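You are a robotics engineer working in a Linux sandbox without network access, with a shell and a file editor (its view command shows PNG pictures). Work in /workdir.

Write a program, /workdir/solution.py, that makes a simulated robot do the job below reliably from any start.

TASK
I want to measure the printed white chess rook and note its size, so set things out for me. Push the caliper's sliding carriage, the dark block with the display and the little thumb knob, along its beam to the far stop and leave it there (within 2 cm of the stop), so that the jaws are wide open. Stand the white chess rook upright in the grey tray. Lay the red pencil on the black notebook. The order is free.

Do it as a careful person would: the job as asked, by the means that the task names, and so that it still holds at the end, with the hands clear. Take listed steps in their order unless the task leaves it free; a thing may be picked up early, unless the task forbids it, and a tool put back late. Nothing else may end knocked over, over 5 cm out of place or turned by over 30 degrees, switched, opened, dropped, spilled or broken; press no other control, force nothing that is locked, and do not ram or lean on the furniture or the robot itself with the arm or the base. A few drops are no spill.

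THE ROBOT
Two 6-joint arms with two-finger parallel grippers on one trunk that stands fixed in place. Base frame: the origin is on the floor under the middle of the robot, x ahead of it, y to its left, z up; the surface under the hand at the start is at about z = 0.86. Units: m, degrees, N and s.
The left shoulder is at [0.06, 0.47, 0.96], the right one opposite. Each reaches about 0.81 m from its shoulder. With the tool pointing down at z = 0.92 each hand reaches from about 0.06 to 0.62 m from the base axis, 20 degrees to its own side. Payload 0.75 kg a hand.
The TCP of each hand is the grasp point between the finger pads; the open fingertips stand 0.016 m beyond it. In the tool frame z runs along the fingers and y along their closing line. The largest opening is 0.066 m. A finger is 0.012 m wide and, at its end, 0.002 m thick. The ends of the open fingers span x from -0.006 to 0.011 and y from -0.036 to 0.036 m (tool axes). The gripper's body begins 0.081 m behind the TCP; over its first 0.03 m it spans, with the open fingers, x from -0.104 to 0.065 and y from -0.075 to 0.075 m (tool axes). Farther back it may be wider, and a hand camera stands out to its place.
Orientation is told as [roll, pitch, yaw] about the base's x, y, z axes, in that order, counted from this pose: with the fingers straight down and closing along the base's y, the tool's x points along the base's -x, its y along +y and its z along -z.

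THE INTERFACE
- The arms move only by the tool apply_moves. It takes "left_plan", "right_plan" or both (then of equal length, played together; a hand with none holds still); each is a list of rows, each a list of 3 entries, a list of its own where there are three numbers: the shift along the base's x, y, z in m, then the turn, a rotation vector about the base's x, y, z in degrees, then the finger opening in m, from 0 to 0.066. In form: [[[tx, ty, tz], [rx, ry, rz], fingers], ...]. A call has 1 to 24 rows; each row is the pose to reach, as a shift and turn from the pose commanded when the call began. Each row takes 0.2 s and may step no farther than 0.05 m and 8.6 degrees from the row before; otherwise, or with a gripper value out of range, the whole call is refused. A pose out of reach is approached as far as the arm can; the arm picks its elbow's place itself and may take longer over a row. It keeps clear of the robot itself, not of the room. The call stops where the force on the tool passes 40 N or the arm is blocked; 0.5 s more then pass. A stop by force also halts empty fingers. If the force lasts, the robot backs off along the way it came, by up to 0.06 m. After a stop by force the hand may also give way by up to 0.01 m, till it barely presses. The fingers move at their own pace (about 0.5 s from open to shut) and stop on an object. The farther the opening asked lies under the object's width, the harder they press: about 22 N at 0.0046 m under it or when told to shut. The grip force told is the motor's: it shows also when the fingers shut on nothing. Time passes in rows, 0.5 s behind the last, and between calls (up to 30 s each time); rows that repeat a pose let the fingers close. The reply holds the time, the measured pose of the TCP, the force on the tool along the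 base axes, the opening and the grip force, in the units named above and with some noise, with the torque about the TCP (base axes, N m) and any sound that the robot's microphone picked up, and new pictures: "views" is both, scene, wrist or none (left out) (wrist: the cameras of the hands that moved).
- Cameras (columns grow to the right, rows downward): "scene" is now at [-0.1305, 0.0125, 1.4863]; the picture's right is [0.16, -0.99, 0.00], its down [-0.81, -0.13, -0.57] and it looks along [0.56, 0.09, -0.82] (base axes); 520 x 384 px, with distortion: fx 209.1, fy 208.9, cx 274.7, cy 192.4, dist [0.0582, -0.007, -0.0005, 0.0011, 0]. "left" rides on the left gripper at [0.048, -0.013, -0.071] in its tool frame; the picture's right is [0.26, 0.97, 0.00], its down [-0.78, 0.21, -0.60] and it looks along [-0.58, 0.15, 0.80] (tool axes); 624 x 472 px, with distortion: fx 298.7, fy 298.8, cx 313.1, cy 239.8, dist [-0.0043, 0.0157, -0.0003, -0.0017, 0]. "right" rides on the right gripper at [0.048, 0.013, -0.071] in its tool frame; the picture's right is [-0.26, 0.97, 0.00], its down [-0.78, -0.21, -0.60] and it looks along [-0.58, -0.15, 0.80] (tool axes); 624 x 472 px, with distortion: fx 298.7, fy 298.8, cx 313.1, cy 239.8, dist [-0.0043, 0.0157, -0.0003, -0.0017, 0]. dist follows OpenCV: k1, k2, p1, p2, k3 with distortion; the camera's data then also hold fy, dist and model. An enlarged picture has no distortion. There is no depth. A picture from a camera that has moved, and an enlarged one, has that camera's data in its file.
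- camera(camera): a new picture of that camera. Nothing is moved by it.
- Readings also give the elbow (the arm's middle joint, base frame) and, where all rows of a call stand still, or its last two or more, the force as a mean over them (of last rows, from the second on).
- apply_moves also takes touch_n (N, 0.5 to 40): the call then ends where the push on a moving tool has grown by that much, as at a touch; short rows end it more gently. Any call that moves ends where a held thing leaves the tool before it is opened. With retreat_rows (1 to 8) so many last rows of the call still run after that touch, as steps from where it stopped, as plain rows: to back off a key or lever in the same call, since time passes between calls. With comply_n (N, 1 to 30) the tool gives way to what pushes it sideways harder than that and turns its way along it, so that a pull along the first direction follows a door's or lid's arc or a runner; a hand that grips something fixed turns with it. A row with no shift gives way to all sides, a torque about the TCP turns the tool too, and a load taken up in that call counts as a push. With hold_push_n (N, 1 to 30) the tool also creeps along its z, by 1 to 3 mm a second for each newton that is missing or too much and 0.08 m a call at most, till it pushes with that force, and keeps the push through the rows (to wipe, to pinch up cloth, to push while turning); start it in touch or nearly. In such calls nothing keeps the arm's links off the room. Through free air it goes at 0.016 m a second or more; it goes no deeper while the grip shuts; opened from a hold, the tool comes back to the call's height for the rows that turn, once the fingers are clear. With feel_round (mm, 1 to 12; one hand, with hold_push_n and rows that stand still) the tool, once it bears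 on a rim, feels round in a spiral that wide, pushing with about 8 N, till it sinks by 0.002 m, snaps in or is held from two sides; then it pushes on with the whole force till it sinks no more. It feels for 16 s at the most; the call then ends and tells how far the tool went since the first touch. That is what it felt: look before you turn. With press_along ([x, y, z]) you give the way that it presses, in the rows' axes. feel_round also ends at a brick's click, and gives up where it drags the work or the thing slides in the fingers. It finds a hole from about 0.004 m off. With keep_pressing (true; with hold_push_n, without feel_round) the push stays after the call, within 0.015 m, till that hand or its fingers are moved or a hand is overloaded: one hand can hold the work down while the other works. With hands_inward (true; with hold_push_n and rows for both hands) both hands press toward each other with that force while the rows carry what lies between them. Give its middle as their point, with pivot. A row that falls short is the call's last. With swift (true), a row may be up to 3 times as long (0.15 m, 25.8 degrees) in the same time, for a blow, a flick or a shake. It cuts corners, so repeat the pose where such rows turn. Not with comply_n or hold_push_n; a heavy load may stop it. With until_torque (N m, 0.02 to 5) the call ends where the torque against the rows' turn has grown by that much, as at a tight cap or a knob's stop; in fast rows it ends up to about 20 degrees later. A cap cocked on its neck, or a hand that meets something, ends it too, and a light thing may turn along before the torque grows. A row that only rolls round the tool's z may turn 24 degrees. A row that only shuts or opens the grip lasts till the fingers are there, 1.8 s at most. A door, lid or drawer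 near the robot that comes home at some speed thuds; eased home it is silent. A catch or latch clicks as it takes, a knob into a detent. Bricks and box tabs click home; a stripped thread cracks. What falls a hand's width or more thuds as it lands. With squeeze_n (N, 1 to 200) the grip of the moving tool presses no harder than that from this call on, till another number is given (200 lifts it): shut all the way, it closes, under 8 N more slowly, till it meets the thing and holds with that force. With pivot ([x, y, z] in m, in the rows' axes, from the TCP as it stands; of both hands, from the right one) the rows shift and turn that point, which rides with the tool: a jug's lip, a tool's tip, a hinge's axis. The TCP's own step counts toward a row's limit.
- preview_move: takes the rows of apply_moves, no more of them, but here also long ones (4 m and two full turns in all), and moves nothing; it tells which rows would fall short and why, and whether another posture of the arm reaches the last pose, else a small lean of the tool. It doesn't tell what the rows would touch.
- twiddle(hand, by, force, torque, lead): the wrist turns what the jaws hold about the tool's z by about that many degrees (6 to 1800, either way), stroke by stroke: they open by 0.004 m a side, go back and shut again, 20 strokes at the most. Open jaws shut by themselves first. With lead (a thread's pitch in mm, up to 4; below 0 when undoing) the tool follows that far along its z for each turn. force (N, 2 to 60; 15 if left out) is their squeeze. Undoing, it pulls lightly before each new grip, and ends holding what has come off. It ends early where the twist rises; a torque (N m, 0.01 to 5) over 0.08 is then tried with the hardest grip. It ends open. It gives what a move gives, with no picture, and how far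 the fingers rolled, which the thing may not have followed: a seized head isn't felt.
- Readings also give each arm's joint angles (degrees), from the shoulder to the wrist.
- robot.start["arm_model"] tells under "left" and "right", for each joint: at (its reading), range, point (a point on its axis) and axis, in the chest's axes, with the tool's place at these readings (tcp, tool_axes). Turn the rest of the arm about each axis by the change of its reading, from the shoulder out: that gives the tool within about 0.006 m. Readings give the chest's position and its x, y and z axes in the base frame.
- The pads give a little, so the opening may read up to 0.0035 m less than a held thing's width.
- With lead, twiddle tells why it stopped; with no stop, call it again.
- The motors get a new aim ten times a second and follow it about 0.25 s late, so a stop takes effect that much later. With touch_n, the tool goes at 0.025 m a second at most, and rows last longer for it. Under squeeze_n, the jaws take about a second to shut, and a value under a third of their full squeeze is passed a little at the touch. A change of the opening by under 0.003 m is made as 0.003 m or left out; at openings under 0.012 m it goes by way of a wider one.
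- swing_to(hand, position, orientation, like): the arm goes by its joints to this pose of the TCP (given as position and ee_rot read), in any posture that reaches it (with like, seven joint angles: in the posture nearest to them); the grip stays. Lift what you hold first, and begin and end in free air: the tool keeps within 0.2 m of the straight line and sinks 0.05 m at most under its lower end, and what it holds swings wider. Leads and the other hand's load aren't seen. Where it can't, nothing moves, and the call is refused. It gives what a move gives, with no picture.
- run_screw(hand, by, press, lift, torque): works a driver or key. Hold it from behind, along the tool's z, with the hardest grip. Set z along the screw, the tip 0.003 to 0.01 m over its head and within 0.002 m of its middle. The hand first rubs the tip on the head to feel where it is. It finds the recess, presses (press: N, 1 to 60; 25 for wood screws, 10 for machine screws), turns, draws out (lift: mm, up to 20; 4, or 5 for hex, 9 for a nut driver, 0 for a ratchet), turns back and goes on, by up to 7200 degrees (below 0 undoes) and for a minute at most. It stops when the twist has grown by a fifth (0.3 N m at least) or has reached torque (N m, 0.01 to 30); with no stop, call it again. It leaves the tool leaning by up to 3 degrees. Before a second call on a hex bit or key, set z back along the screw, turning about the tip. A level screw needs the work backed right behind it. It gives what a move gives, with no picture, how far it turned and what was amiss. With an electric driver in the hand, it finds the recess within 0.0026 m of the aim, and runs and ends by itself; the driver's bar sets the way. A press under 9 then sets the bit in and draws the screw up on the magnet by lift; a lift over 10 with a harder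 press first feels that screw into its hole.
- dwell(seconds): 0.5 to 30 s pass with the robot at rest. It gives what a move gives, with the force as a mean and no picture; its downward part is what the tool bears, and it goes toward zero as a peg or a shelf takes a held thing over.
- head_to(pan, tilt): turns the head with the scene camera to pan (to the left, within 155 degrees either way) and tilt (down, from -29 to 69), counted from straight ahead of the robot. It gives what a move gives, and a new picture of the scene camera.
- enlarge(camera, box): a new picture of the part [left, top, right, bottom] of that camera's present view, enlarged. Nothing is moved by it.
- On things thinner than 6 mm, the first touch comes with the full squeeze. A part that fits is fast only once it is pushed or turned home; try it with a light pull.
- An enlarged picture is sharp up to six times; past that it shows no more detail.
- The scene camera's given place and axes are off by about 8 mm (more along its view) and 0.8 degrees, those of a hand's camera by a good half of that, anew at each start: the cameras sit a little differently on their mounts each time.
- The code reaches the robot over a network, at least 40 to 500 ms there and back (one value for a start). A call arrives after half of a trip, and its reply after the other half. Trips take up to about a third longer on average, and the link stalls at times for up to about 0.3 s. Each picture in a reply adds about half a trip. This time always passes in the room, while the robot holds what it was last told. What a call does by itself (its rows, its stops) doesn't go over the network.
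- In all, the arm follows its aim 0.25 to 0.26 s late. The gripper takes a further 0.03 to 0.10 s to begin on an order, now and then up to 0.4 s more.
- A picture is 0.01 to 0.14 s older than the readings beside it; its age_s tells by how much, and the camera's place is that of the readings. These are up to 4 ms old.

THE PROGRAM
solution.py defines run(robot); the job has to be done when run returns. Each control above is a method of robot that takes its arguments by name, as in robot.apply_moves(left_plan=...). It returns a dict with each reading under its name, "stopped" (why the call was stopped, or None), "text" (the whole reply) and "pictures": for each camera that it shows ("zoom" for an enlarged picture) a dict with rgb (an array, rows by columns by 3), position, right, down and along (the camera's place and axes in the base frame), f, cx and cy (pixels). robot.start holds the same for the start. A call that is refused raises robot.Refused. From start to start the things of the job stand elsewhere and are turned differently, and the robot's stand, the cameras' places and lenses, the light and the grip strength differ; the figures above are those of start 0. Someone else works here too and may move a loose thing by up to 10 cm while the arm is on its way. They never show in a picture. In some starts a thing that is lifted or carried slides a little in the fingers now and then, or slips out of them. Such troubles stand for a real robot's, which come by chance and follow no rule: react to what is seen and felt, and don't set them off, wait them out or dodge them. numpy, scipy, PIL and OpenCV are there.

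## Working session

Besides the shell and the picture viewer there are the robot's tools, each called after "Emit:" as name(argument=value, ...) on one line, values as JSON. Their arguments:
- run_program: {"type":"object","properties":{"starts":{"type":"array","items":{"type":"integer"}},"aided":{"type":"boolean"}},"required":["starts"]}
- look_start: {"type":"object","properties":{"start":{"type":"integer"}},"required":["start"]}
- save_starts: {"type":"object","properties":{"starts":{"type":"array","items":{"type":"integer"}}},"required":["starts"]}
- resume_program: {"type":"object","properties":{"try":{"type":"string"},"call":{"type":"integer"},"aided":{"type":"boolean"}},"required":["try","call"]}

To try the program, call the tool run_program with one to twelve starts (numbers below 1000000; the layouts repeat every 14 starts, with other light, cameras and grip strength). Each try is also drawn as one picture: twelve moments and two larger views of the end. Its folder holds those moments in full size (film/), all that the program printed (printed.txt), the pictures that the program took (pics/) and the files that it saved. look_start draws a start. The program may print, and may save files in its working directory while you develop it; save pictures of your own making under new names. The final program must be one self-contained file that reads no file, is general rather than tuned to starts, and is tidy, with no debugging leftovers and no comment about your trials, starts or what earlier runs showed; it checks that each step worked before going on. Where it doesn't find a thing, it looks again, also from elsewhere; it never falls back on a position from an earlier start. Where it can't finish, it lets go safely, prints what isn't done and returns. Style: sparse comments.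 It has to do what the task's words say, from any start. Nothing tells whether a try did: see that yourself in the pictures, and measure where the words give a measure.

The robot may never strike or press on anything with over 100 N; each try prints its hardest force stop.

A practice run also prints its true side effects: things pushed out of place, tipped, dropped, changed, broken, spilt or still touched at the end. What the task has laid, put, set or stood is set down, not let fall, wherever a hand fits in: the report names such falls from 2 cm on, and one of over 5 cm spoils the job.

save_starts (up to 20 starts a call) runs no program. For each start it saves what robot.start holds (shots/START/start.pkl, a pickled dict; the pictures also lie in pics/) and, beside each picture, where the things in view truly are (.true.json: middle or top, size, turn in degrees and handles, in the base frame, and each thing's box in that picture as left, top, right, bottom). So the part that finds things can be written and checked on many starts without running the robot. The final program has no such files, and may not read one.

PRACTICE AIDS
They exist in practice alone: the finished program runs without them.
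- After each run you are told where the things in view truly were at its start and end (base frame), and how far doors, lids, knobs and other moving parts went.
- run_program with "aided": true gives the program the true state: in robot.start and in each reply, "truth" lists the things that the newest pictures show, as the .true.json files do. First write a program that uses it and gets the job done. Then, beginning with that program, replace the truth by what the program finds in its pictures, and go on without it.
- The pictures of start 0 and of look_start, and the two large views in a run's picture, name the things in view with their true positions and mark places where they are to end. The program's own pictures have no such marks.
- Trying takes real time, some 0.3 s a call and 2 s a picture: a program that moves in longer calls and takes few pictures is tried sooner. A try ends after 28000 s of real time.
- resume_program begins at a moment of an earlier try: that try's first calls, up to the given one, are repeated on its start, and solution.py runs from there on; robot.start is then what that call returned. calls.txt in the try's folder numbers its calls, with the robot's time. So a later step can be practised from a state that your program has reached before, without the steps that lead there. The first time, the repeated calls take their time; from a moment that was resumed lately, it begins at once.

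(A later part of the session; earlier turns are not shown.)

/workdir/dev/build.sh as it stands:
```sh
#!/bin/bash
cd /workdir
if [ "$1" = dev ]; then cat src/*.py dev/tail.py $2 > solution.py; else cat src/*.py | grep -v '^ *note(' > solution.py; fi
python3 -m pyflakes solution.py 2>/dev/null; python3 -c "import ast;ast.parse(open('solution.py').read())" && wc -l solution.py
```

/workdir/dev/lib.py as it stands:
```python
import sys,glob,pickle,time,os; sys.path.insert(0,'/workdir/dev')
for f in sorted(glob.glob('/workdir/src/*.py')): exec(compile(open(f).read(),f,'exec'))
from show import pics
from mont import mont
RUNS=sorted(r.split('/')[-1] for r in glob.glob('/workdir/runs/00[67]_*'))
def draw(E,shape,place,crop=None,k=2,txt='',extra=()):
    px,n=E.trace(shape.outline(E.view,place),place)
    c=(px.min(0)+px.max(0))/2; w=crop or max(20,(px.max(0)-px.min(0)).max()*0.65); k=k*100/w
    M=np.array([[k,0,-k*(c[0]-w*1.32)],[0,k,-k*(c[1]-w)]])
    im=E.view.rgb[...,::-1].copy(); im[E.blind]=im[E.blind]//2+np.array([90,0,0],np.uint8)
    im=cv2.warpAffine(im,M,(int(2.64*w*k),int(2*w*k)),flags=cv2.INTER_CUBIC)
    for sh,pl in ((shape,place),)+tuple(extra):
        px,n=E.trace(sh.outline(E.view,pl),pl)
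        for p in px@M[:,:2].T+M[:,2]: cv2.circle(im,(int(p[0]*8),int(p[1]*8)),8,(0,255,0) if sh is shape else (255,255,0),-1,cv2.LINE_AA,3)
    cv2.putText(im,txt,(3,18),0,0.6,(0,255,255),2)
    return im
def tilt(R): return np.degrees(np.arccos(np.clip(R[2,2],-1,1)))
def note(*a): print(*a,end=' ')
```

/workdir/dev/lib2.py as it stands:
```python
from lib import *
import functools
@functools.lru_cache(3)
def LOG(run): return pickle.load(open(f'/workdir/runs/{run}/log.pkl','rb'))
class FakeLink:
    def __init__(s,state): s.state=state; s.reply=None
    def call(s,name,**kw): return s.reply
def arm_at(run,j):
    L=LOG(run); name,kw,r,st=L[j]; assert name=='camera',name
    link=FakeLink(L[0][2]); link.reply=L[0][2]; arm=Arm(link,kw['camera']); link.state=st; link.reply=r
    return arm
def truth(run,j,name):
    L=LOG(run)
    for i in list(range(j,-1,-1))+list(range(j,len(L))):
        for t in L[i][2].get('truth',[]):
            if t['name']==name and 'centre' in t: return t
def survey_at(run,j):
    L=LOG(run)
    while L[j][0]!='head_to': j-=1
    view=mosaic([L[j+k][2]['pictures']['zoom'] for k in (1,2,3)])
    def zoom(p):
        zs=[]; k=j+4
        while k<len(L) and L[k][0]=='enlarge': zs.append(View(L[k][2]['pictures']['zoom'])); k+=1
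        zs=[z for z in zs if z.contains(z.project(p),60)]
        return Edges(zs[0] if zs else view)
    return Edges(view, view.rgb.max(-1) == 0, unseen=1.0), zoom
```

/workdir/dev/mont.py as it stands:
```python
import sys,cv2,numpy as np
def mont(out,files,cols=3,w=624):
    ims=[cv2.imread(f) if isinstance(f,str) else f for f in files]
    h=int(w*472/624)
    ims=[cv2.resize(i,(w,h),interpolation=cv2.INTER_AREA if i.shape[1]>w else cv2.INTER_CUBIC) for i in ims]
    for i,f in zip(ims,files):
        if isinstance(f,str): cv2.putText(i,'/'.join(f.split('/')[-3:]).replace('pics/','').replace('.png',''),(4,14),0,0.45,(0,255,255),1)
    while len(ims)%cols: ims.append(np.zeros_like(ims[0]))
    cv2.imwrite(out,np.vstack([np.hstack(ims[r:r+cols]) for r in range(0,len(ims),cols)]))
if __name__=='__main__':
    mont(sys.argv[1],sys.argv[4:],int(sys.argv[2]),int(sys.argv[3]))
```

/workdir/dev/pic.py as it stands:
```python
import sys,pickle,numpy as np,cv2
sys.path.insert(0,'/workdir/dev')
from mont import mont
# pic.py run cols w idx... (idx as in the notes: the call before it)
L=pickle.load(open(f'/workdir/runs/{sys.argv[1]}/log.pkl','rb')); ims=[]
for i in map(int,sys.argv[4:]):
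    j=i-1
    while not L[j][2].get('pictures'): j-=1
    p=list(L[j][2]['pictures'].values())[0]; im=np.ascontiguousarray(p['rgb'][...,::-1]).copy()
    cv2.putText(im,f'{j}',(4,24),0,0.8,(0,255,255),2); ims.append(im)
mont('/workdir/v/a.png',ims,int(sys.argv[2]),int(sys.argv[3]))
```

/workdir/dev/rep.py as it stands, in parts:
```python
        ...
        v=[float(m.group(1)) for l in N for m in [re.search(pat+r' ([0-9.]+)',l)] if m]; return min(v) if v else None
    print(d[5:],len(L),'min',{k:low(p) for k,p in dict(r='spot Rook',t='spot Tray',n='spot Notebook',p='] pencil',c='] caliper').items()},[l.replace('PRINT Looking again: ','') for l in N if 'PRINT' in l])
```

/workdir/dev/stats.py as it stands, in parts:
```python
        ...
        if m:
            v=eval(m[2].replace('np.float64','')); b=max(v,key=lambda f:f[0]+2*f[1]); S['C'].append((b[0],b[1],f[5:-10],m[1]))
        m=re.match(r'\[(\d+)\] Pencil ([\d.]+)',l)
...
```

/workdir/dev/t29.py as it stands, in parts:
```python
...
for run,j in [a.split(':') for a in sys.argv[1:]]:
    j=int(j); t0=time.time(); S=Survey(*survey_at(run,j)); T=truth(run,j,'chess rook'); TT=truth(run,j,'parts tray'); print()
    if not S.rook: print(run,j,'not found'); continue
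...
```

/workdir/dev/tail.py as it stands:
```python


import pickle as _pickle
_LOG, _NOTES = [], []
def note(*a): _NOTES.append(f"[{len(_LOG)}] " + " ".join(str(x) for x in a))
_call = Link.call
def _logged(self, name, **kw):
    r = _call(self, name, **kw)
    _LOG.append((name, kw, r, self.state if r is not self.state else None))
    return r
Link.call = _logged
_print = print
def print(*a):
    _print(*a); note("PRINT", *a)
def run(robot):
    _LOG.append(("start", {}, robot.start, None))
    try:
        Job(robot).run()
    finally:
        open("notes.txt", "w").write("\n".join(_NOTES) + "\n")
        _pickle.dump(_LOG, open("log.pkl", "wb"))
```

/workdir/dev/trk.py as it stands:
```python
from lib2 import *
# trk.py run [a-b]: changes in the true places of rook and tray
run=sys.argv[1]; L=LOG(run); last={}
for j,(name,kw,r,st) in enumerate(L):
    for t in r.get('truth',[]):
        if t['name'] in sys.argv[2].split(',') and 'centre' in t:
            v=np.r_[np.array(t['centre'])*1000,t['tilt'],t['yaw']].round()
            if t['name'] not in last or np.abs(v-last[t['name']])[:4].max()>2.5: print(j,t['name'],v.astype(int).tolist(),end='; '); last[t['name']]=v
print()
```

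```bash
cd /workdir; for s in 83 61; do grep -E 'PRINT|plan|grip|release|righting' runs/024_start$s/notes.txt | sed 's/array(\[0.   , 0.   , //; s/np.float64//; s/PRINT Looking again//' | cut -c1-170; python3 dev/trk.py 024_start$s 'chess rook' | sed 's/chess rook //g' | cut -c1-1500; done
```

```text
[10] plan left [-45. -36.] 20.0 0.062
[22] grip 0.0224 32.4
[27] PRINT practice slip 0.0262 [  0.578   0.129   0.957   0.4   -44.6    19.4  ]
[30] : the rook has left the fingers.
[45] righting 1.2
[45] plan left (0.044]), 50, 180, (0.0)) [0.43, 0.13, 0.88, 0.02, -45.36, -1.28] [0.42, 0.13, 0.91, 0.0, 50.0, -120.0]
[61] grip 0.024 31.7
[62] : the rook has left the fingers.
[77] righting 1.3
[77] plan left (0.044]), -64, 0, (0.0)) [0.43, 0.14, 0.88, -0.01, 31.42, 177.01] [0.42, 0.19, 0.91, -0.0, -64.0, 60.0]
[94] grip 0.024 31.7
[95] : the rook has left the fingers.
[111] righting 1.3
[111] plan left (0.044]), -64, 0, (0.0)) [0.4, 0.19, 0.88, -0.0, 31.39, -172.02] [0.38, 0.19, 0.91, -0.0, -64.0, 60.0]
[122] grip 0.0248 32.6
[134] release 0.0248
[144] plan left [-25. -21.] -1.0 0.054
[152] : the rook is no longer where it was.
[159] plan left [-30. -21.] -0.0 0.054
[170] grip 0.0236 32.2
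[183] release 0.0236
[192] PRINT All done.
0 [534, -9, 884, 0, 136]; 22 [536, -9, 916, 3, 137]; 23 [537, -9, 947, 0, 137]; 24 [577, 128, 979, 3, -169]; 25 [578, 129, 949, 1, -168]; 26 [576, 129, 937, 0, -168]; 27 [471, 132, 875, 95, -69]; 61 [467, 134, 875, 95, -74]; 94 [441, 196, 875, 95, 107]; 122 [443, 197, 947, 94, 107]; 123 [443, 197, 965, 95, 109]; 124 [403, 219, 978, 84, -172]; 125 [382, 204, 963, 16, -93]; 126 [384, 202, 962, 1, -82]; 127 [385, 200, 937, 2, -85]; 128 [384, 202, 933, 2, -85]; 129 [384, 202, 900, 2, -85]; 130 [383, 202, 889, 2, -85]; 131 [383, 202, 885, 2, -85]; 149 [331, 144, 884, 0, -79]; 170 [330, 149, 920, 2, -79]; 171 [334, 145, 939, 1, -79]; 172 [590, 141, 958, 2, -59]; 173 [589, 145, 951, 0, -58]; 176 [630, 145, 931, 1, -59]; 177 [631, 144, 918, 1, -58]; 178 [630, 143, 888, 1, -58]; 
[11] plan left [-35. -36.] -38.0 0.058
[25] grip 0.0239 28.4
[28] PRINT practice slip 0.0262 [  0.545   0.093   0.986  -1.8   -36.2   -36.7  ]
[31] : the rook has left the fingers.
[46] righting 4.2
[46] plan left (0.044]), 50, 170, (-0.008899999999999998)) [0.58, 0.07, 0.89, 14.01, -44.45, -106.63] [0.34, 0.08, 0.91, -0.0, 50.0, 20.0]
[53] : something is in the way under the hand.
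[69] righting 3.2
[69] plan left (0.044]), 50, 180, (-0.008899999999999998)) [0.57, 0.08, 0.89, 0.01, -45.24, -83.46] [0.34, 0.08, 0.91, -0.0, 50.0, 20.0]
[81] : the rook is no longer where it was.
[97] righting 4.0
[97] plan left (0.044]), 57, 180, (-0.008899999999999998)) [0.56, 0.07, 0.89, -0.02, -38.54, -79.4] [0.34, 0.08, 0.91, 0.0, 51.0, 20.0]
[110] grip 0.0247 27.9
[113] : the rook has left the fingers.
[128] righting 3.2
[128] plan right (0.044]), 64, 190, (0.0)) [0.48, -0.02, 0.88, -11.62, -30.7, 114.37] [0.42, -0.04, 0.91, 0.0, 58.0, 160.0]
[142] grip 0.0244 28.2
[151] release 0.0239
[162] plan left [-35. -45.] -39.0 0.058
[172] grip 0.0239 27.8
[185] release 0.0237
[194] PRINT All done.
0 [407, -31, 884, 0, -48]; 25 [404, -31, 918, 2, -49]; 26 [404, -34, 942, 0, -49]; 27 [547, 97, 960, 5, -54]; 28 [575, 55, 879, 95, -2]; 29 [564, 56, 879, 95, 3]; 51 [567, 40, 879, 95, 6]; 53 [566, 63, 879, 95, 9]; 76 [562, 54, 879, 95, 12]; 78 [559, 49, 879, 95, 14]; 81 [554, 55, 879, 95, 18]; 109 [559, 52, 879, 95, 2]; 110 [562, 52, 941, 94, 4]; 111 [562, 52, 969, 95, 6]; 112 [474, 5, 875, 95, 18]; 142 [473, 3, 950, 94, 16]; 143 [474, 4, 961, 94, 16]; 144 [430, -46, 984, 9, 82]; 146 [432, -48, 943, 6, 79]; 147 [433, -48, 896, 4, 83]; 148 [434, -47, 885, 4, 83]; 152 [432, -48, 884, 0, 81]; 171 [435, -47, 885, 0, 82]; 172 [434, -46, 913, 2, 82]; 173 [435, -49, 941, 0, 81]; 174 [527, 96, 956, 2, 87]; 175 [526, 99, 949, 1, 87]; 178 [559, 76, 939, 2, 87]; 179 [561, 75, 918, 0, 87]; 180 [563, 72, 901, 1, 87]; 181 [562, 74, 895, 1, 87]; 182 [562, 74, 888, 0, 87]; 
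```

```bash
cd /workdir && cat > dev/t32.py <<'E'
from lib2 import *
np.set_printoptions(suppress=True,linewidth=200)
for a in sys.argv[1:]:
    run,r=a.split(':'); i,j=map(int,r.split('-')); L=LOG(run)
    for k in range(i,j+1):
        n,kw,rep,_=L[k]
        if n!='apply_moves': print(k,n); continue
        s='left' if 'left_plan' in kw else 'right'
        T=[t for t in rep.get('truth',[]) if t['name']=='chess rook' and 'centre' in t]
        print(k,len(kw[s+'_plan']),np.round(kw[s+'_plan'][-1][0],3),np.round(rep[s+'_position'],4),rep[s+'_ft_force'],rep[s+'_grip_width'],rep['stopped'],(np.round(T[0]['centre'],3),T[0]['tilt']) if T else '')
    print()
E
python3 dev/t32.py 024_start83:54-61 024_start83:89-94 024_start83:118-122 024_start61:109-112; python3 dev/pic.py 024_start83 3 500 56 90 119
```

```text
54 2 [-0.001 -0.001  0.003] [0.445  0.1322 0.8777] [-4.0, 7.6, -0.7] 0.044 None (array([0.471, 0.132, 0.875]), 95)
55 camera
56 2 [0.    0.001 0.003] [0.4447 0.1319 0.8777] [-1.7, 3.6, -3.3] 0.044 None (array([0.471, 0.132, 0.875]), 95)
57 2 [0.001 0.001 0.003] [0.4457 0.1327 0.8788] [3.2, -2.9, -5.4] 0.044 None (array([0.471, 0.132, 0.875]), 95)
58 2 [-0.     0.     0.002] [0.4455 0.1323 0.8788] [3.6, -6.6, -5.6] 0.044 None (array([0.471, 0.132, 0.875]), 95)
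59 2 [-0.     0.001  0.002] [0.4459 0.1314 0.881 ] [8.0, -13.7, -6.9] 0.044 None (array([0.471, 0.132, 0.875]), 95)
60 4 [0. 0. 0.] [0.4464 0.1315 0.8817] [6.9, -9.5, -0.6] 0.024 None (array([0.472, 0.132, 0.876]), 95)
61 8 [0.    0.    0.089] [0.4455 0.1324 0.9377] [-1.8, 3.4, -1.5] 0.0 stopped in row 5 (left hand): the held thing left the tool; the commanded pose is now the measured one (array([0.467, 0.134, 0.875]), 95)

89 2 [0.    0.001 0.004] [0.4377 0.1352 0.8755] [10.2, -12.6, -3.3] 0.0436 None (array([0.467, 0.134, 0.875]), 95)
90 2 [ 0.002 -0.     0.005] [0.4372 0.1352 0.8767] [7.9, -11.3, -5.0] 0.0436 None (array([0.467, 0.134, 0.875]), 95)
91 2 [ 0.002 -0.     0.004] [0.4374 0.1353 0.8785] [6.8, -10.1, -4.8] 0.0436 None (array([0.467, 0.134, 0.875]), 95)
92 2 [ 0.002 -0.001  0.002] [0.4396 0.1366 0.8803] [3.0, -7.1, -6.5] 0.0436 None (array([0.467, 0.134, 0.875]), 95)
93 4 [0. 0. 0.] [0.4408 0.1369 0.8811] [2.5, -2.2, -1.0] 0.024 None (array([0.469, 0.135, 0.876]), 95)
94 8 [0.    0.    0.089] [0.4428 0.1346 0.9586] [3.5, -3.9, 0.9] 0.0 stopped in row 7 (left hand): the held thing left the tool; the commanded pose is now the measured one (array([0.441, 0.196, 0.875]), 95)

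118 6 [ 0.022  0.001 -0.04 ] [0.411  0.1943 0.8794] [-10.2, 9.9, 2.5] 0.044 None (array([0.441, 0.197, 0.875]), 95)
119 2 [ 0.003 -0.003  0.   ] [0.4145 0.191  0.8798] [-9.9, 10.7, 1.0] 0.044 None (array([0.441, 0.197, 0.875]), 95)
120 camera
121 4 [0. 0. 0.] [0.4162 0.1909 0.8807] [-7.2, 10.1, 1.8] 0.0248 None (array([0.442, 0.196, 0.875]), 95)
122 8 [0.    0.    0.089] [0.4171 0.1906 0.9527] [0.2, 0.4, -9.6] 0.0248 None (array([0.443, 0.197, 0.947]), 94)

109 4 [0. 0. 0.] [0.5563 0.0758 0.8836] [-17.8, 8.8, 1.0] 0.0247 None (array([0.559, 0.052, 0.879]), 95)
110 9 [0.   0.   0.09] [0.5586 0.0743 0.947 ] [-6.4, 3.2, -9.4] 0.0244 None (array([0.562, 0.052, 0.941]), 94)
111 4 [-0.002  0.002  0.026] [0.559  0.0748 0.9747] [9.1, -7.3, -5.2] 0.0244 None (array([0.562, 0.052, 0.969]), 95)
112 24 [-0.177  0.006  0.   ] [0.4659 0.0803 0.9843] [-13.2, 8.7, -4.4] 0.0 stopped in row 14 (left hand): the held thing left the tool; the commanded pose is now the measured one (array([0.474, 0.005, 0.875]), 95)
```

View /workdir/v/a.png

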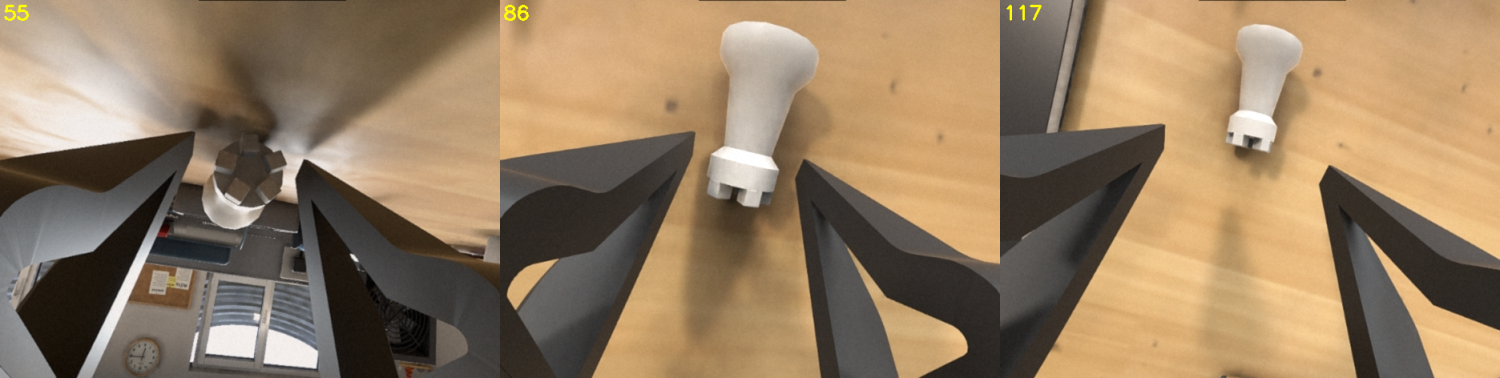

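```bash
cd /workdir && dev/build.sh && python3 dev/lint.py && cp solution.py dev/final_025.py; grep -n 'open(\|pickle\|truth\|note' solution.py | grep -v -i notebook
```

```text
1413 solution.py
unused local limbs ['eye']
unused import numpy
max len 120 False False
1185:    def caliper_open(bench):
```

Emit:
run_program(starts=[112,113,114,115,116,117,118,119,120,121,122,123], aided=false)

```text
start 112: the program ran to its end; ended at 265 s after 146 calls; force stops 0; side effects: none; picture: runs/025_start112/film.png
truly, at the start (base frame, m): caliper slider middle [0.323, -0.159, 0.868], slid to 0.0 (shut 0.0, open 0.12); chess rook middle [0.501, 0.023, 0.884], turned 158.0 degrees; parts tray top [0.553, 0.16, 0.864], turned 76.0 degrees; pencil middle [0.265, 0.093, 0.864], turned -138.0 degrees; notebook middle [0.377, 0.451, 0.866], turned 22.0 degrees; caliper middle [0.34, -0.095, 0.862], turned 90.0 degrees; parts tray middle [0.553, 0.16, 0.874], turned 76.0 degrees; corner bracket middle [0.515, -0.08, 0.88], turned 106.0 degrees; soldering iron middle [0.591, 0.3, 0.899], turned -90.0 degrees; chess pawn middle [0.565, -0.035, 0.882], turned -55.0 degrees; soldering iron rest middle [0.625, 0.3, 0.883], turned -90.0 degrees; tinned lamp board middle [0.565, -0.15, 0.866], turned -86.0 degrees; kit cup middle [0.545, 0.47, 0.888], turned 90.0 degrees; bearing drawer middle [0.394, -0.005, 0.715], slid to 0.0 (shut 0.0, open 0.336); pasted sensor board middle [0.565, -0.25, 0.866], turned -96.0 degrees; soldering station power switch middle [0.717, 0.107, 0.913], turned to -0.0 degrees (shut 0.0, open 44.0)
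truly, at the end (base frame, m): caliper slider middle [0.326, -0.034, 0.868], slid to 0.1199 (shut 0.0, open 0.12); chess rook middle [0.556, 0.162, 0.888], turned 162.0 degrees; parts tray top [0.554, 0.16, 0.864], turned 76.0 degrees; pencil middle [0.382, 0.458, 0.877], turned -43.0 degrees; notebook middle [0.38, 0.454, 0.866], turned 21.0 degrees; mug middle [0.35, -0.582, 0.907], turned 90.0 degrees; nut cup middle [0.545, 0.58, 0.89], turned 90.0 degrees; screw cup middle [0.545, 0.68, 0.89], turned 90.0 degrees
truly, parts that move: caliper slider slides from 0 (shut) to 120 (open) mm: 0 at the start, 0 to 120 on the way, 119.9 at the end; bearing drawer slides from 0 (shut) to 336 (open) mm: 0 at the start, 0 to 0 on the way, 0 at the end; soldering station power switch turns from 0 (shut) to 44 (open) degrees: -0 at the start, -0 to -0 on the way, -0 at the end; reflow plate power switch turns from 0 (shut) to 44 (open) degrees: -0 at the start, -0 to -0 on the way, -0 at the end; pulley drawer slides from 0 (shut) to 336 (open) mm: 0 at the start, 0 to 0 on the way, 0 at the end; soldering station heat dial turns from 0 (shut) to 120 (open) degrees: 0 at the start, 0 to 0 on the way, 0 at the end; hand tool drawer slides from 0 (shut) to 336 (open) mm: 0 at the start, 0 to 0 on the way, 0 at the end; fume extractor fan turns from 0 (shut) to 360 (open) degrees: 0 at the start, 0 to 0 on the way, 0 at the end
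Looking again: the pencil is no longer where it was.
All done.

start 113: the program ran to its end; ended at 237 s after 120 calls; force stops 0; side effects: none; picture: runs/025_start113/film.png
truly, at the start (base frame, m): caliper slider middle [0.323, -0.209, 0.868], slid to 0.0 (shut 0.0, open 0.12); chess rook middle [0.545, -0.023, 0.884], turned 47.0 degrees; parts tray top [0.49, 0.173, 0.864], turned 1.0 degrees; pencil middle [0.34, 0.063, 0.864], turned -68.0 degrees; notebook middle [0.341, 0.45, 0.866], turned -140.0 degrees; caliper middle [0.34, -0.145, 0.862], turned 90.0 degrees; parts tray middle [0.49, 0.173, 0.874], turned 1.0 degrees; corner bracket middle [0.515, -0.13, 0.88], turned 106.0 degrees; chess pawn middle [0.565, -0.085, 0.882], turned -55.0 degrees; bearing drawer middle [0.394, -0.055, 0.715], slid to 0.0 (shut 0.0, open 0.336); tinned lamp board middle [0.565, -0.2, 0.866], turned -86.0 degrees; soldering iron middle [0.591, 0.25, 0.899], turned -90.0 degrees; soldering iron rest middle [0.625, 0.25, 0.883], turned -90.0 degrees; kit cup middle [0.545, 0.42, 0.888], turned 90.0 degrees; pasted sensor board middle [0.565, -0.3, 0.866], turned -96.0 degrees
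truly, at the end (base frame, m): caliper slider middle [0.324, -0.086, 0.868], slid to 0.12 (shut 0.0, open 0.12); chess rook middle [0.49, 0.174, 0.888], turned 38.0 degrees; parts tray top [0.49, 0.173, 0.864], turned 1.0 degrees; pencil middle [0.331, 0.458, 0.877], turned -24.0 degrees; notebook middle [0.341, 0.451, 0.866], turned -140.0 degrees; mug middle [0.35, -0.632, 0.907], turned 90.0 degrees; screw cup middle [0.545, 0.63, 0.89], turned 90.0 degrees; nut cup middle [0.545, 0.53, 0.89], turned 90.0 degrees
truly, parts that move: caliper slider slides from 0 (shut) to 120 (open) mm: 0 at the start, 0 to 120 on the way, 120 at the end; bearing drawer slides from 0 (shut) to 336 (open) mm: 0 at the start, 0 to 0 on the way, 0 at the end; reflow plate power switch turns from 0 (shut) to 44 (open) degrees: -0 at the start, -0 to -0 on the way, -0 at the end; pulley drawer slides from 0 (shut) to 336 (open) mm: 0 at the start, 0 to 0 on the way, 0 at the end; soldering station heat dial turns from 0 (shut) to 120 (open) degrees: 0 at the start, 0 to 0 on the way, 0 at the end; soldering station power switch turns from 0 (shut) to 44 (open) degrees: -0 at the start, -0 to -0 on the way, -0 at the end; hand tool drawer slides from 0 (shut) to 336 (open) mm: 0 at the start, 0 to 0 on the way, 0 at the end
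All done.

start 114: the program ran to its end; ended at 332 s after 154 calls; force stops 0; side effects: none; picture: runs/025_start114/film.png
truly, at the start (base frame, m): caliper slider middle [0.373, -0.259, 0.868], slid to 0.0 (shut 0.0, open 0.12); chess rook middle [0.519, -0.071, 0.884], turned -147.0 degrees; parts tray top [0.636, 0.074, 0.864], turned 158.0 degrees; pencil middle [0.429, 0.05, 0.864], turned 76.0 degrees; notebook middle [0.408, 0.282, 0.866], turned 114.0 degrees; caliper middle [0.39, -0.195, 0.862], turned 90.0 degrees; corner bracket middle [0.565, -0.18, 0.88], turned 106.0 degrees; chess pawn middle [0.615, -0.135, 0.882], turned -55.0 degrees; bearing drawer middle [0.444, -0.105, 0.715], slid to 0.0 (shut 0.0, open 0.336); tinned lamp board middle [0.615, -0.25, 0.866], turned -86.0 degrees; parts tray middle [0.636, 0.074, 0.874], turned 158.0 degrees; pasted sensor board middle [0.615, -0.35, 0.866], turned -96.0 degrees; soldering iron middle [0.641, 0.2, 0.899], turned -90.0 degrees
truly, at the end (base frame, m): caliper slider middle [0.374, -0.136, 0.868], slid to 0.12 (shut 0.0, open 0.12); chess rook middle [0.565, -0.097, 0.884], turned -148.0 degrees; parts tray top [0.636, 0.074, 0.864], turned 158.0 degrees; pencil middle [0.391, 0.278, 0.877], turned 177.0 degrees; notebook middle [0.408, 0.277, 0.866], turned 114.0 degrees; mug middle [0.4, -0.682, 0.907], turned 90.0 degrees
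truly, parts that move: caliper slider slides from 0 (shut) to 120 (open) mm: 0 at the start, 0 to 120 on the way, 120 at the end; bearing drawer slides from 0 (shut) to 336 (open) mm: 0 at the start, 0 to 0 on the way, 0 at the end; reflow plate power switch turns from 0 (shut) to 44 (open) degrees: -0 at the start, -0 to -0 on the way, -0 at the end; pulley drawer slides from 0 (shut) to 336 (open) mm: 0 at the start, 0 to 0 on the way, 0 at the end; nozzle drawer slides from 0 (shut) to 336 (open) mm: 0 at the start, 0 to 0 on the way, 0 at the end; soldering station heat dial turns from 0 (shut) to 120 (open) degrees: 0 at the start, 0 to 0 on the way, 0 at the end; soldering station power switch turns from 0 (shut) to 44 (open) degrees: -0 at the start, -0 to -0 on the way, -0 at the end; hand tool drawer slides from 0 (shut) to 336 (open) mm: 0 at the start, 0 to 0 on the way, 0 at the end
Looking again: the rook has moved.
Looking again: no pose in reach for moving the rook.
Looking again: no pose in reach for moving the rook.
Looking again: no pose in reach for moving the rook.
Looking again: no pose in reach for moving the rook.
Looking again: no pose in reach for moving the rook.
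Looking again: no pose in reach for moving the rook.
Looking again: no pose in reach for moving the rook.
Not done: the rook does not stand in the tray.

start 115: the program ran to its end; ended at 269 s after 139 calls; force stops 0; side effects: none; picture: runs/025_start115/film.png
truly, at the start (base frame, m): caliper slider middle [0.323, -0.209, 0.868], slid to 0.0 (shut 0.0, open 0.12); chess rook middle [0.441, 0.013, 0.884], turned -116.0 degrees; parts tray top [0.502, 0.135, 0.864], turned 109.0 degrees; pencil middle [0.248, 0.061, 0.864], turned -105.0 degrees; notebook middle [0.358, 0.422, 0.866], turned -4.0 degrees; caliper middle [0.34, -0.145, 0.862], turned 90.0 degrees; parts tray middle [0.502, 0.135, 0.874], turned 109.0 degrees; corner bracket middle [0.515, -0.13, 0.88], turned 106.0 degrees; chess pawn middle [0.565, -0.085, 0.882], turned -55.0 degrees; bearing drawer middle [0.394, -0.055, 0.715], slid to 0.0 (shut 0.0, open 0.336); soldering iron middle [0.591, 0.25, 0.899], turned -90.0 degrees; tinned lamp board middle [0.565, -0.2, 0.866], turned -86.0 degrees; soldering iron rest middle [0.625, 0.25, 0.883], turned -90.0 degrees; kit cup middle [0.545, 0.42, 0.888], turned 90.0 degrees; pasted sensor board middle [0.565, -0.3, 0.866], turned -96.0 degrees
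truly, at the end (base frame, m): caliper slider middle [0.326, -0.084, 0.868], slid to 0.12 (shut 0.0, open 0.12); chess rook middle [0.504, 0.131, 0.888], turned -130.0 degrees; parts tray top [0.502, 0.135, 0.864], turned 109.0 degrees; pencil middle [0.359, 0.435, 0.877], turned -68.0 degrees; notebook middle [0.358, 0.422, 0.866], turned -4.0 degrees; mug middle [0.35, -0.632, 0.907], turned 90.0 degrees
truly, parts that move: caliper slider slides from 0 (shut) to 120 (open) mm: 0 at the start, 0 to 120 on the way, 120 at the end; bearing drawer slides from 0 (shut) to 336 (open) mm: 0 at the start, 0 to 0 on the way, 0 at the end; reflow plate power switch turns from 0 (shut) to 44 (open) degrees: -0 at the start, -0 to -0 on the way, -0 at the end; pulley drawer slides from 0 (shut) to 336 (open) mm: 0 at the start, 0 to 0 on the way, 0 at the end; soldering station heat dial turns from 0 (shut) to 120 (open) degrees: 0 at the start, 0 to 0 on the way, 0 at the end; soldering station power switch turns from 0 (shut) to 44 (open) degrees: -0 at the start, -0 to -0 on the way, -0 at the end; hand tool drawer slides from 0 (shut) to 336 (open) mm: 0 at the start, 0 to 0 on the way, 0 at the end
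Looking again: the rook is no longer where it was.
All done.

start 116: the program ran to its end; ended at 215 s after 122 calls; force stops 0; side effects: none; picture: runs/025_start116/film.png
truly, at the start (base frame, m): caliper slider middle [0.323, -0.209, 0.868], slid to 0.0 (shut 0.0, open 0.12); chess rook middle [0.457, -0.068, 0.884], turned 163.0 degrees; parts tray top [0.434, 0.061, 0.864], turned -106.0 degrees; pencil middle [0.439, 0.184, 0.864], turned 170.0 degrees; notebook middle [0.384, 0.457, 0.866], turned 4.0 degrees; caliper middle [0.34, -0.145, 0.862], turned 90.0 degrees; parts tray middle [0.434, 0.061, 0.874], turned -106.0 degrees; corner bracket middle [0.515, -0.13, 0.88], turned 106.0 degrees; chess pawn middle [0.565, -0.085, 0.882], turned -55.0 degrees; soldering iron middle [0.591, 0.25, 0.899], turned -90.0 degrees; bearing drawer middle [0.394, -0.055, 0.715], slid to 0.0 (shut 0.0, open 0.336); soldering iron rest middle [0.625, 0.25, 0.883], turned -90.0 degrees; tinned lamp board middle [0.565, -0.2, 0.866], turned -86.0 degrees; kit cup middle [0.545, 0.42, 0.888], turned 90.0 degrees; pasted sensor board middle [0.565, -0.3, 0.866], turned -96.0 degrees; soldering station power switch middle [0.716, 0.058, 0.913], turned to -0.0 degrees (shut 0.0, open 44.0)
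truly, at the end (base frame, m): caliper slider middle [0.324, -0.086, 0.868], slid to 0.12 (shut 0.0, open 0.12); chess rook middle [0.437, 0.062, 0.888], turned -178.0 degrees; parts tray top [0.434, 0.061, 0.864], turned -106.0 degrees; pencil middle [0.394, 0.459, 0.877], turned 120.0 degrees; notebook middle [0.386, 0.458, 0.866], turned 4.0 degrees; mug middle [0.35, -0.632, 0.907], turned 90.0 degrees; screw cup middle [0.545, 0.63, 0.89], turned 90.0 degrees; nut cup middle [0.545, 0.53, 0.89], turned 90.0 degrees
truly, parts that move: caliper slider slides from 0 (shut) to 120 (open) mm: 0 at the start, 0 to 120 on the way, 120 at the end; bearing drawer slides from 0 (shut) to 336 (open) mm: 0 at the start, 0 to 0 on the way, 0 at the end; soldering station power switch turns from 0 (shut) to 44 (open) degrees: -0 at the start, -0 to -0 on the way, -0 at the end; reflow plate power switch turns from 0 (shut) to 44 (open) degrees: -0 at the start, -0 to -0 on the way, -0 at the end; pulley drawer slides from 0 (shut) to 336 (open) mm: 0 at the start, 0 to 0 on the way, 0 at the end; soldering station heat dial turns from 0 (shut) to 120 (open) degrees: 0 at the start, 0 to 0 on the way, 0 at the end; hand tool drawer slides from 0 (shut) to 336 (open) mm: 0 at the start, 0 to 0 on the way, 0 at the end; fume extractor power switch turns from 0 (shut) to 44 (open) degrees: -0 at the start, -0 to -0 on the way, -0 at the end
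All done.

start 117: the program ran to its end; ended at 302 s after 138 calls; force stops 0; side effects: none; picture: runs/025_start117/film.png
truly, at the start (base frame, m): caliper slider middle [0.323, -0.209, 0.868], slid to 0.0 (shut 0.0, open 0.12); chess rook middle [0.407, -0.031, 0.884], turned -48.0 degrees; parts tray top [0.582, 0.075, 0.864], turned -99.0 degrees; pencil middle [0.423, 0.145, 0.864], turned -63.0 degrees; notebook middle [0.379, 0.492, 0.866], turned 176.0 degrees; caliper middle [0.34, -0.145, 0.862], turned 90.0 degrees; corner bracket middle [0.515, -0.13, 0.88], turned 106.0 degrees; soldering iron middle [0.591, 0.25, 0.899], turned -90.0 degrees; parts tray middle [0.582, 0.075, 0.874], turned -99.0 degrees; soldering iron rest middle [0.625, 0.25, 0.883], turned -90.0 degrees; chess pawn middle [0.565, -0.085, 0.882], turned -55.0 degrees; kit cup middle [0.545, 0.42, 0.888], turned 90.0 degrees; bearing drawer middle [0.394, -0.055, 0.715], slid to 0.0 (shut 0.0, open 0.336); tinned lamp board middle [0.565, -0.2, 0.866], turned -86.0 degrees; pasted sensor board middle [0.565, -0.3, 0.866], turned -96.0 degrees; nut cup middle [0.545, 0.53, 0.89], turned 90.0 degrees
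truly, at the end (base frame, m): caliper slider middle [0.324, -0.087, 0.868], slid to 0.12 (shut 0.0, open 0.12); chess rook middle [0.587, 0.076, 0.888], turned -50.0 degrees; parts tray top [0.582, 0.075, 0.864], turned -99.0 degrees; pencil middle [0.37, 0.491, 0.877], turned 61.0 degrees; notebook middle [0.379, 0.492, 0.866], turned 176.0 degrees; mug middle [0.35, -0.632, 0.907], turned 90.0 degrees; screw cup middle [0.545, 0.63, 0.89], turned 90.0 degrees; nut cup middle [0.545, 0.53, 0.89], turned 90.0 degrees
truly, parts that move: caliper slider slides from 0 (shut) to 120 (open) mm: 0 at the start, 0 to 120 on the way, 120 at the end; bearing drawer slides from 0 (shut) to 336 (open) mm: 0 at the start, 0 to 0 on the way, 0 at the end; reflow plate power switch turns from 0 (shut) to 44 (open) degrees: -0 at the start, -0 to -0 on the way, -0 at the end; pulley drawer slides from 0 (shut) to 336 (open) mm: 0 at the start, 0 to 0 on the way, 0 at the end; soldering station heat dial turns from 0 (shut) to 120 (open) degrees: 0 at the start, 0 to 0 on the way, 0 at the end; soldering station power switch turns from 0 (shut) to 44 (open) degrees: -0 at the start, -0 to -0 on the way, -0 at the end; hand tool drawer slides from 0 (shut) to 336 (open) mm: 0 at the start, 0 to 0 on the way, 0 at the end; fume extractor fan turns from 0 (shut) to 360 (open) degrees: 0 at the start, 0 to 0 on the way, 0 at the end
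Looking again: the pencil is no longer where it was.
All done.

start 118: the program ran to its end; ended at 221 s after 129 calls; force stops 0; side effects: none; picture: runs/025_start118/film.png
truly, at the start (base frame, m): caliper slider middle [0.323, -0.159, 0.868], slid to 0.0 (shut 0.0, open 0.12); chess rook middle [0.434, -0.019, 0.884], turned -172.0 degrees; parts tray top [0.46, 0.059, 0.864], turned 0.0 degrees; pencil middle [0.39, 0.168, 0.864], turned -16.0 degrees; notebook middle [0.332, 0.362, 0.866], turned -66.0 degrees; caliper middle [0.34, -0.095, 0.862], turned 90.0 degrees; parts tray middle [0.46, 0.059, 0.874], turned 0.0 degrees; corner bracket middle [0.515, -0.08, 0.88], turned 106.0 degrees; soldering iron middle [0.591, 0.3, 0.899], turned -90.0 degrees; chess pawn middle [0.565, -0.035, 0.882], turned -55.0 degrees; soldering iron rest middle [0.625, 0.3, 0.883], turned -90.0 degrees; kit cup middle [0.545, 0.47, 0.888], turned 90.0 degrees; tinned lamp board middle [0.565, -0.15, 0.866], turned -86.0 degrees; bearing drawer middle [0.394, -0.005, 0.715], slid to 0.0 (shut 0.0, open 0.336); pasted sensor board middle [0.565, -0.25, 0.866], turned -96.0 degrees; soldering station power switch middle [0.717, 0.107, 0.913], turned to -0.0 degrees (shut 0.0, open 44.0)
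truly, at the end (base frame, m): caliper slider middle [0.326, -0.034, 0.868], slid to 0.1198 (shut 0.0, open 0.12); chess rook middle [0.459, 0.055, 0.888], turned -175.0 degrees; parts tray top [0.46, 0.059, 0.864], turned 0.0 degrees; pencil middle [0.315, 0.356, 0.877], turned -2.0 degrees; notebook middle [0.332, 0.36, 0.866], turned -66.0 degrees; mug middle [0.35, -0.582, 0.907], turned 90.0 degrees; nut cup middle [0.545, 0.58, 0.89], turned 90.0 degrees; screw cup middle [0.545, 0.68, 0.89], turned 90.0 degrees
truly, parts that move: caliper slider slides from 0 (shut) to 120 (open) mm: 0 at the start, 0 to 120 on the way, 119.8 at the end; bearing drawer slides from 0 (shut) to 336 (open) mm: 0 at the start, 0 to 0 on the way, 0 at the end; soldering station power switch turns from 0 (shut) to 44 (open) degrees: -0 at the start, -0 to -0 on the way, -0 at the end; reflow plate power switch turns from 0 (shut) to 44 (open) degrees: -0 at the start, -0 to -0 on the way, -0 at the end; pulley drawer slides from 0 (shut) to 336 (open) mm: 0 at the start, 0 to 0 on the way, 0 at the end; soldering station heat dial turns from 0 (shut) to 120 (open) degrees: 0 at the start, 0 to 0 on the way, 0 at the end; hand tool drawer slides from 0 (shut) to 336 (open) mm: 0 at the start, 0 to 0 on the way, 0 at the end
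All done.

start 119: the program ran to its end; ended at 238 s after 124 calls; force stops 0; side effects: none; picture: runs/025_start119/film.png
truly, at the start (base frame, m): caliper slider middle [0.323, -0.209, 0.868], slid to 0.0 (shut 0.0, open 0.12); chess rook middle [0.448, 0.082, 0.884], turned -80.0 degrees; parts tray top [0.59, 0.1, 0.864], turned -179.0 degrees; pencil middle [0.436, 0.175, 0.864], turned -172.0 degrees; notebook middle [0.363, 0.409, 0.866], turned 90.0 degrees; caliper middle [0.34, -0.145, 0.862], turned 90.0 degrees; corner bracket middle [0.515, -0.13, 0.88], turned 106.0 degrees; chess pawn middle [0.565, -0.085, 0.882], turned -55.0 degrees; bearing drawer middle [0.394, -0.055, 0.715], slid to 0.0 (shut 0.0, open 0.336); parts tray middle [0.59, 0.1, 0.874], turned -179.0 degrees; soldering iron middle [0.591, 0.25, 0.899], turned -90.0 degrees; tinned lamp board middle [0.565, -0.2, 0.866], turned -86.0 degrees; soldering iron rest middle [0.625, 0.25, 0.883], turned -90.0 degrees; kit cup middle [0.545, 0.42, 0.888], turned 90.0 degrees; pasted sensor board middle [0.565, -0.3, 0.866], turned -96.0 degrees
truly, at the end (base frame, m): caliper slider middle [0.325, -0.085, 0.868], slid to 0.12 (shut 0.0, open 0.12); chess rook middle [0.587, 0.097, 0.888], turned -78.0 degrees; parts tray top [0.59, 0.1, 0.864], turned -179.0 degrees; pencil middle [0.366, 0.408, 0.877], turned 155.0 degrees; notebook middle [0.363, 0.409, 0.866], turned 90.0 degrees; mug middle [0.35, -0.632, 0.907], turned 90.0 degrees; screw cup middle [0.545, 0.63, 0.89], turned 90.0 degrees; nut cup middle [0.545, 0.53, 0.89], turned 90.0 degrees
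truly, parts that move: caliper slider slides from 0 (shut) to 120 (open) mm: 0 at the start, 0 to 120 on the way, 120 at the end; bearing drawer slides from 0 (shut) to 336 (open) mm: 0 at the start, 0 to 0 on the way, 0 at the end; reflow plate power switch turns from 0 (shut) to 44 (open) degrees: -0 at the start, -0 to -0 on the way, -0 at the end; pulley drawer slides from 0 (shut) to 336 (open) mm: 0 at the start, 0 to 0 on the way, 0 at the end; soldering station heat dial turns from 0 (shut) to 120 (open) degrees: 0 at the start, 0 to 0 on the way, 0 at the end; soldering station power switch turns from 0 (shut) to 44 (open) degrees: -0 at the start, -0 to -0 on the way, -0 at the end; hand tool drawer slides from 0 (shut) to 336 (open) mm: 0 at the start, 0 to 0 on the way, 0 at the end; fume extractor power switch turns from 0 (shut) to 44 (open) degrees: -0 at the start, -0 to -0 on the way, -0 at the end
All done.

start 120: the program ran to its end; ended at 263 s after 127 calls; force stops 0; side effects: none; picture: runs/025_start120/film.png
truly, at the start (base frame, m): caliper slider middle [0.323, -0.309, 0.868], slid to 0.0 (shut 0.0, open 0.12); chess rook middle [0.457, -0.238, 0.884], turned 104.0 degrees; parts tray top [0.594, 0.004, 0.864], turned -44.0 degrees; pencil middle [0.439, 0.011, 0.864], turned 113.0 degrees; notebook middle [0.34, 0.382, 0.866], turned -135.0 degrees; caliper middle [0.34, -0.245, 0.862], turned 90.0 degrees; corner bracket middle [0.515, -0.23, 0.88], turned 106.0 degrees; chess pawn middle [0.565, -0.185, 0.882], turned -55.0 degrees; tinned lamp board middle [0.565, -0.3, 0.866], turned -86.0 degrees; bearing drawer middle [0.394, -0.155, 0.715], slid to 0.0 (shut 0.0, open 0.336); parts tray middle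 [0.594, 0.004, 0.874], turned -44.0 degrees; soldering iron middle [0.591, 0.15, 0.899], turned -90.0 degrees; kit cup middle [0.545, 0.32, 0.888], turned 90.0 degrees; pasted sensor board middle [0.565, -0.4, 0.866], turned -96.0 degrees; soldering iron rest middle [0.625, 0.15, 0.883], turned -90.0 degrees; soldering station heat dial middle [0.722, -0.106, 0.913], turned to 0.0 degrees (shut 0.0, open 120.0)
truly, at the end (base frame, m): caliper slider middle [0.325, -0.183, 0.868], slid to 0.12 (shut 0.0, open 0.12); chess rook middle [0.597, 0.006, 0.888], turned 163.0 degrees; parts tray top [0.594, 0.004, 0.864], turned -44.0 degrees; pencil middle [0.343, 0.383, 0.877], turned 161.0 degrees; notebook middle [0.34, 0.382, 0.866], turned -135.0 degrees; mug middle [0.35, -0.732, 0.907], turned 90.0 degrees; screw cup middle [0.545, 0.53, 0.89], turned 90.0 degrees
truly, parts that move: caliper slider slides from 0 (shut) to 120 (open) mm: 0 at the start, 0 to 120 on the way, 120 at the end; bearing drawer slides from 0 (shut) to 336 (open) mm: 0 at the start, 0 to 0 on the way, 0 at the end; soldering station heat dial turns from 0 (shut) to 120 (open) degrees: 0 at the start, 0 to 0 on the way, 0 at the end; soldering station power switch turns from 0 (shut) to 44 (open) degrees: -0 at the start, -0 to -0 on the way, -0 at the end; reflow plate power switch turns from 0 (shut) to 44 (open) degrees: -0 at the start, -0 to -0 on the way, -0 at the end; pulley drawer slides from 0 (shut) to 336 (open) mm: 0 at the start, 0 to 0 on the way, 0 at the end; hand tool drawer slides from 0 (shut) to 336 (open) mm: 0 at the start, 0 to 0 on the way, 0 at the end
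All done.

start 121: the program ran to its end; ended at 315 s after 143 calls; force stops 0; side effects: none; picture: runs/025_start121/film.png
truly, at the start (base frame, m): caliper slider middle [0.323, -0.209, 0.868], slid to 0.0 (shut 0.0, open 0.12); chess rook middle [0.48, -0.058, 0.884], turned 166.0 degrees; parts tray top [0.565, 0.121, 0.864], turned 86.0 degrees; pencil middle [0.301, 0.112, 0.864], turned 74.0 degrees; notebook middle [0.319, 0.328, 0.866], turned 105.0 degrees; caliper middle [0.34, -0.145, 0.862], turned 90.0 degrees; parts tray middle [0.565, 0.121, 0.874], turned 86.0 degrees; corner bracket middle [0.515, -0.13, 0.88], turned 106.0 degrees; chess pawn middle [0.565, -0.085, 0.882], turned -55.0 degrees; soldering iron middle [0.591, 0.25, 0.899], turned -90.0 degrees; bearing drawer middle [0.394, -0.055, 0.715], slid to 0.0 (shut 0.0, open 0.336); soldering iron rest middle [0.625, 0.25, 0.883], turned -90.0 degrees; tinned lamp board middle [0.565, -0.2, 0.866], turned -86.0 degrees; kit cup middle [0.545, 0.42, 0.888], turned 90.0 degrees; pasted sensor board middle [0.565, -0.3, 0.866], turned -96.0 degrees; soldering station power switch middle [0.716, 0.058, 0.913], turned to -0.0 degrees (shut 0.0, open 44.0)
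truly, at the end (base frame, m): caliper slider middle [0.325, -0.084, 0.868], slid to 0.12 (shut 0.0, open 0.12); chess rook middle [0.564, 0.119, 0.888], turned 179.0 degrees; parts tray top [0.565, 0.121, 0.864], turned 86.0 degrees; pencil middle [0.307, 0.325, 0.877], turned 169.0 degrees; notebook middle [0.318, 0.327, 0.866], turned 105.0 degrees; mug middle [0.35, -0.632, 0.907], turned 90.0 degrees
truly, parts that move: caliper slider slides from 0 (shut) to 120 (open) mm: 0 at the start, 0 to 120 on the way, 120 at the end; bearing drawer slides from 0 (shut) to 336 (open) mm: 0 at the start, 0 to 0 on the way, 0 at the end; soldering station power switch turns from 0 (shut) to 44 (open) degrees: -0 at the start, -0 to -0 on the way, -0 at the end; reflow plate power switch turns from 0 (shut) to 44 (open) degrees: -0 at the start, -0 to -0 on the way, -0 at the end; pulley drawer slides from 0 (shut) to 336 (open) mm: 0 at the start, 0 to 0 on the way, 0 at the end; soldering station heat dial turns from 0 (shut) to 120 (open) degrees: 0 at the start, 0 to 0 on the way, 0 at the end; hand tool drawer slides from 0 (shut) to 336 (open) mm: 0 at the start, 0 to 0 on the way, 0 at the end
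Looking again: the rook is no longer where it was.
All done.

start 122: the program ran to its end; ended at 233 s after 129 calls; force stops 0; side effects: none; picture: runs/025_start122/film.png
truly, at the start (base frame, m): caliper slider middle [0.323, -0.209, 0.868], slid to 0.0 (shut 0.0, open 0.12); chess rook middle [0.434, -0.096, 0.884], turned -104.0 degrees; parts tray top [0.502, 0.113, 0.864], turned -65.0 degrees; pencil middle [0.276, 0.206, 0.864], turned -160.0 degrees; notebook middle [0.353, 0.401, 0.866], turned -50.0 degrees; caliper middle [0.34, -0.145, 0.862], turned 90.0 degrees; parts tray middle [0.502, 0.113, 0.874], turned -65.0 degrees; corner bracket middle [0.515, -0.13, 0.88], turned 106.0 degrees; kit cup middle [0.545, 0.42, 0.888], turned 90.0 degrees; soldering iron middle [0.591, 0.25, 0.899], turned -90.0 degrees; chess pawn middle [0.565, -0.085, 0.882], turned -55.0 degrees; soldering iron rest middle [0.625, 0.25, 0.883], turned -90.0 degrees; bearing drawer middle [0.394, -0.055, 0.715], slid to 0.0 (shut 0.0, open 0.336); tinned lamp board middle [0.565, -0.2, 0.866], turned -86.0 degrees; nut cup middle [0.545, 0.53, 0.89], turned 90.0 degrees; hand tool drawer middle [0.394, 0.435, 0.715], slid to 0.0 (shut 0.0, open 0.336)
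truly, at the end (base frame, m): caliper slider middle [0.323, -0.086, 0.868], slid to 0.12 (shut 0.0, open 0.12); chess rook middle [0.509, 0.112, 0.888], turned -85.0 degrees; parts tray top [0.502, 0.113, 0.864], turned -65.0 degrees; pencil middle [0.358, 0.401, 0.877], turned 16.0 degrees; notebook middle [0.353, 0.401, 0.866], turned -50.0 degrees; mug middle [0.35, -0.632, 0.907], turned 90.0 degrees; screw cup middle [0.545, 0.63, 0.89], turned 90.0 degrees; nut cup middle [0.545, 0.53, 0.89], turned 90.0 degrees
truly, parts that move: caliper slider slides from 0 (shut) to 120 (open) mm: 0 at the start, 0 to 120 on the way, 120 at the end; bearing drawer slides from 0 (shut) to 336 (open) mm: 0 at the start, 0 to 0 on the way, 0 at the end; hand tool drawer slides from 0 (shut) to 336 (open) mm: 0 at the start, 0 to 0 on the way, 0 at the end; reflow plate power switch turns from 0 (shut) to 44 (open) degrees: -0 at the start, -0 to -0 on the way, -0 at the end; pulley drawer slides from 0 (shut) to 336 (open) mm: 0 at the start, 0 to 0 on the way, 0 at the end; soldering station heat dial turns from 0 (shut) to 120 (open) degrees: 0 at the start, 0 to 0 on the way, 0 at the end; soldering station power switch turns from 0 (shut) to 44 (open) degrees: -0 at the start, -0 to -0 on the way, -0 at the end
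All done.

start 123: the program ran to its end; ended at 253 s after 127 calls; force stops 0; side effects: none; picture: runs/025_start123/film.png
truly, at the start (base frame, m): caliper slider middle [0.323, -0.159, 0.868], slid to 0.0 (shut 0.0, open 0.12); chess rook middle [0.418, 0.08, 0.884], turned 30.0 degrees; parts tray top [0.596, 0.196, 0.864], turned -168.0 degrees; pencil middle [0.3, 0.125, 0.864], turned 21.0 degrees; notebook middle [0.302, 0.375, 0.866], turned 50.0 degrees; caliper middle [0.34, -0.095, 0.862], turned 90.0 degrees; corner bracket middle [0.515, -0.08, 0.88], turned 106.0 degrees; chess pawn middle [0.565, -0.035, 0.882], turned -55.0 degrees; tinned lamp board middle [0.565, -0.15, 0.866], turned -86.0 degrees; bearing drawer middle [0.394, -0.005, 0.715], slid to 0.0 (shut 0.0, open 0.336); pasted sensor board middle [0.565, -0.25, 0.866], turned -96.0 degrees; soldering iron middle [0.591, 0.3, 0.899], turned -90.0 degrees; kit cup middle [0.545, 0.47, 0.888], turned 90.0 degrees; parts tray middle [0.596, 0.196, 0.874], turned -168.0 degrees; soldering iron rest middle [0.625, 0.3, 0.883], turned -90.0 degrees; orange case lid middle [0.565, -0.35, 0.871], turned -96.0 degrees
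truly, at the end (base frame, m): caliper slider middle [0.324, -0.036, 0.868], slid to 0.12 (shut 0.0, open 0.12); chess rook middle [0.595, 0.194, 0.888], turned 61.0 degrees; parts tray top [0.596, 0.196, 0.864], turned -168.0 degrees; pencil middle [0.302, 0.371, 0.877], turned 165.0 degrees; notebook middle [0.302, 0.375, 0.866], turned 50.0 degrees; mug middle [0.35, -0.582, 0.907], turned 90.0 degrees; nut cup middle [0.545, 0.58, 0.89], turned 90.0 degrees; screw cup middle [0.545, 0.68, 0.89], turned 90.0 degrees
truly, parts that move: caliper slider slides from 0 (shut) to 120 (open) mm: 0 at the start, 0 to 120 on the way, 120 at the end; bearing drawer slides from 0 (shut) to 336 (open) mm: 0 at the start, 0 to 0 on the way, 0 at the end; reflow plate power switch turns from 0 (shut) to 44 (open) degrees: -0 at the start, -0 to -0 on the way, -0 at the end; pulley drawer slides from 0 (shut) to 336 (open) mm: 0 at the start, 0 to 0 on the way, 0 at the end; soldering station heat dial turns from 0 (shut) to 120 (open) degrees: 0 at the start, 0 to 0 on the way, 0 at the end; soldering station power switch turns from 0 (shut) to 44 (open) degrees: -0 at the start, -0 to -0 on the way, -0 at the end; hand tool drawer slides from 0 (shut) to 336 (open) mm: 0 at the start, 0 to 0 on the way, 0 at the end
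All done.
```

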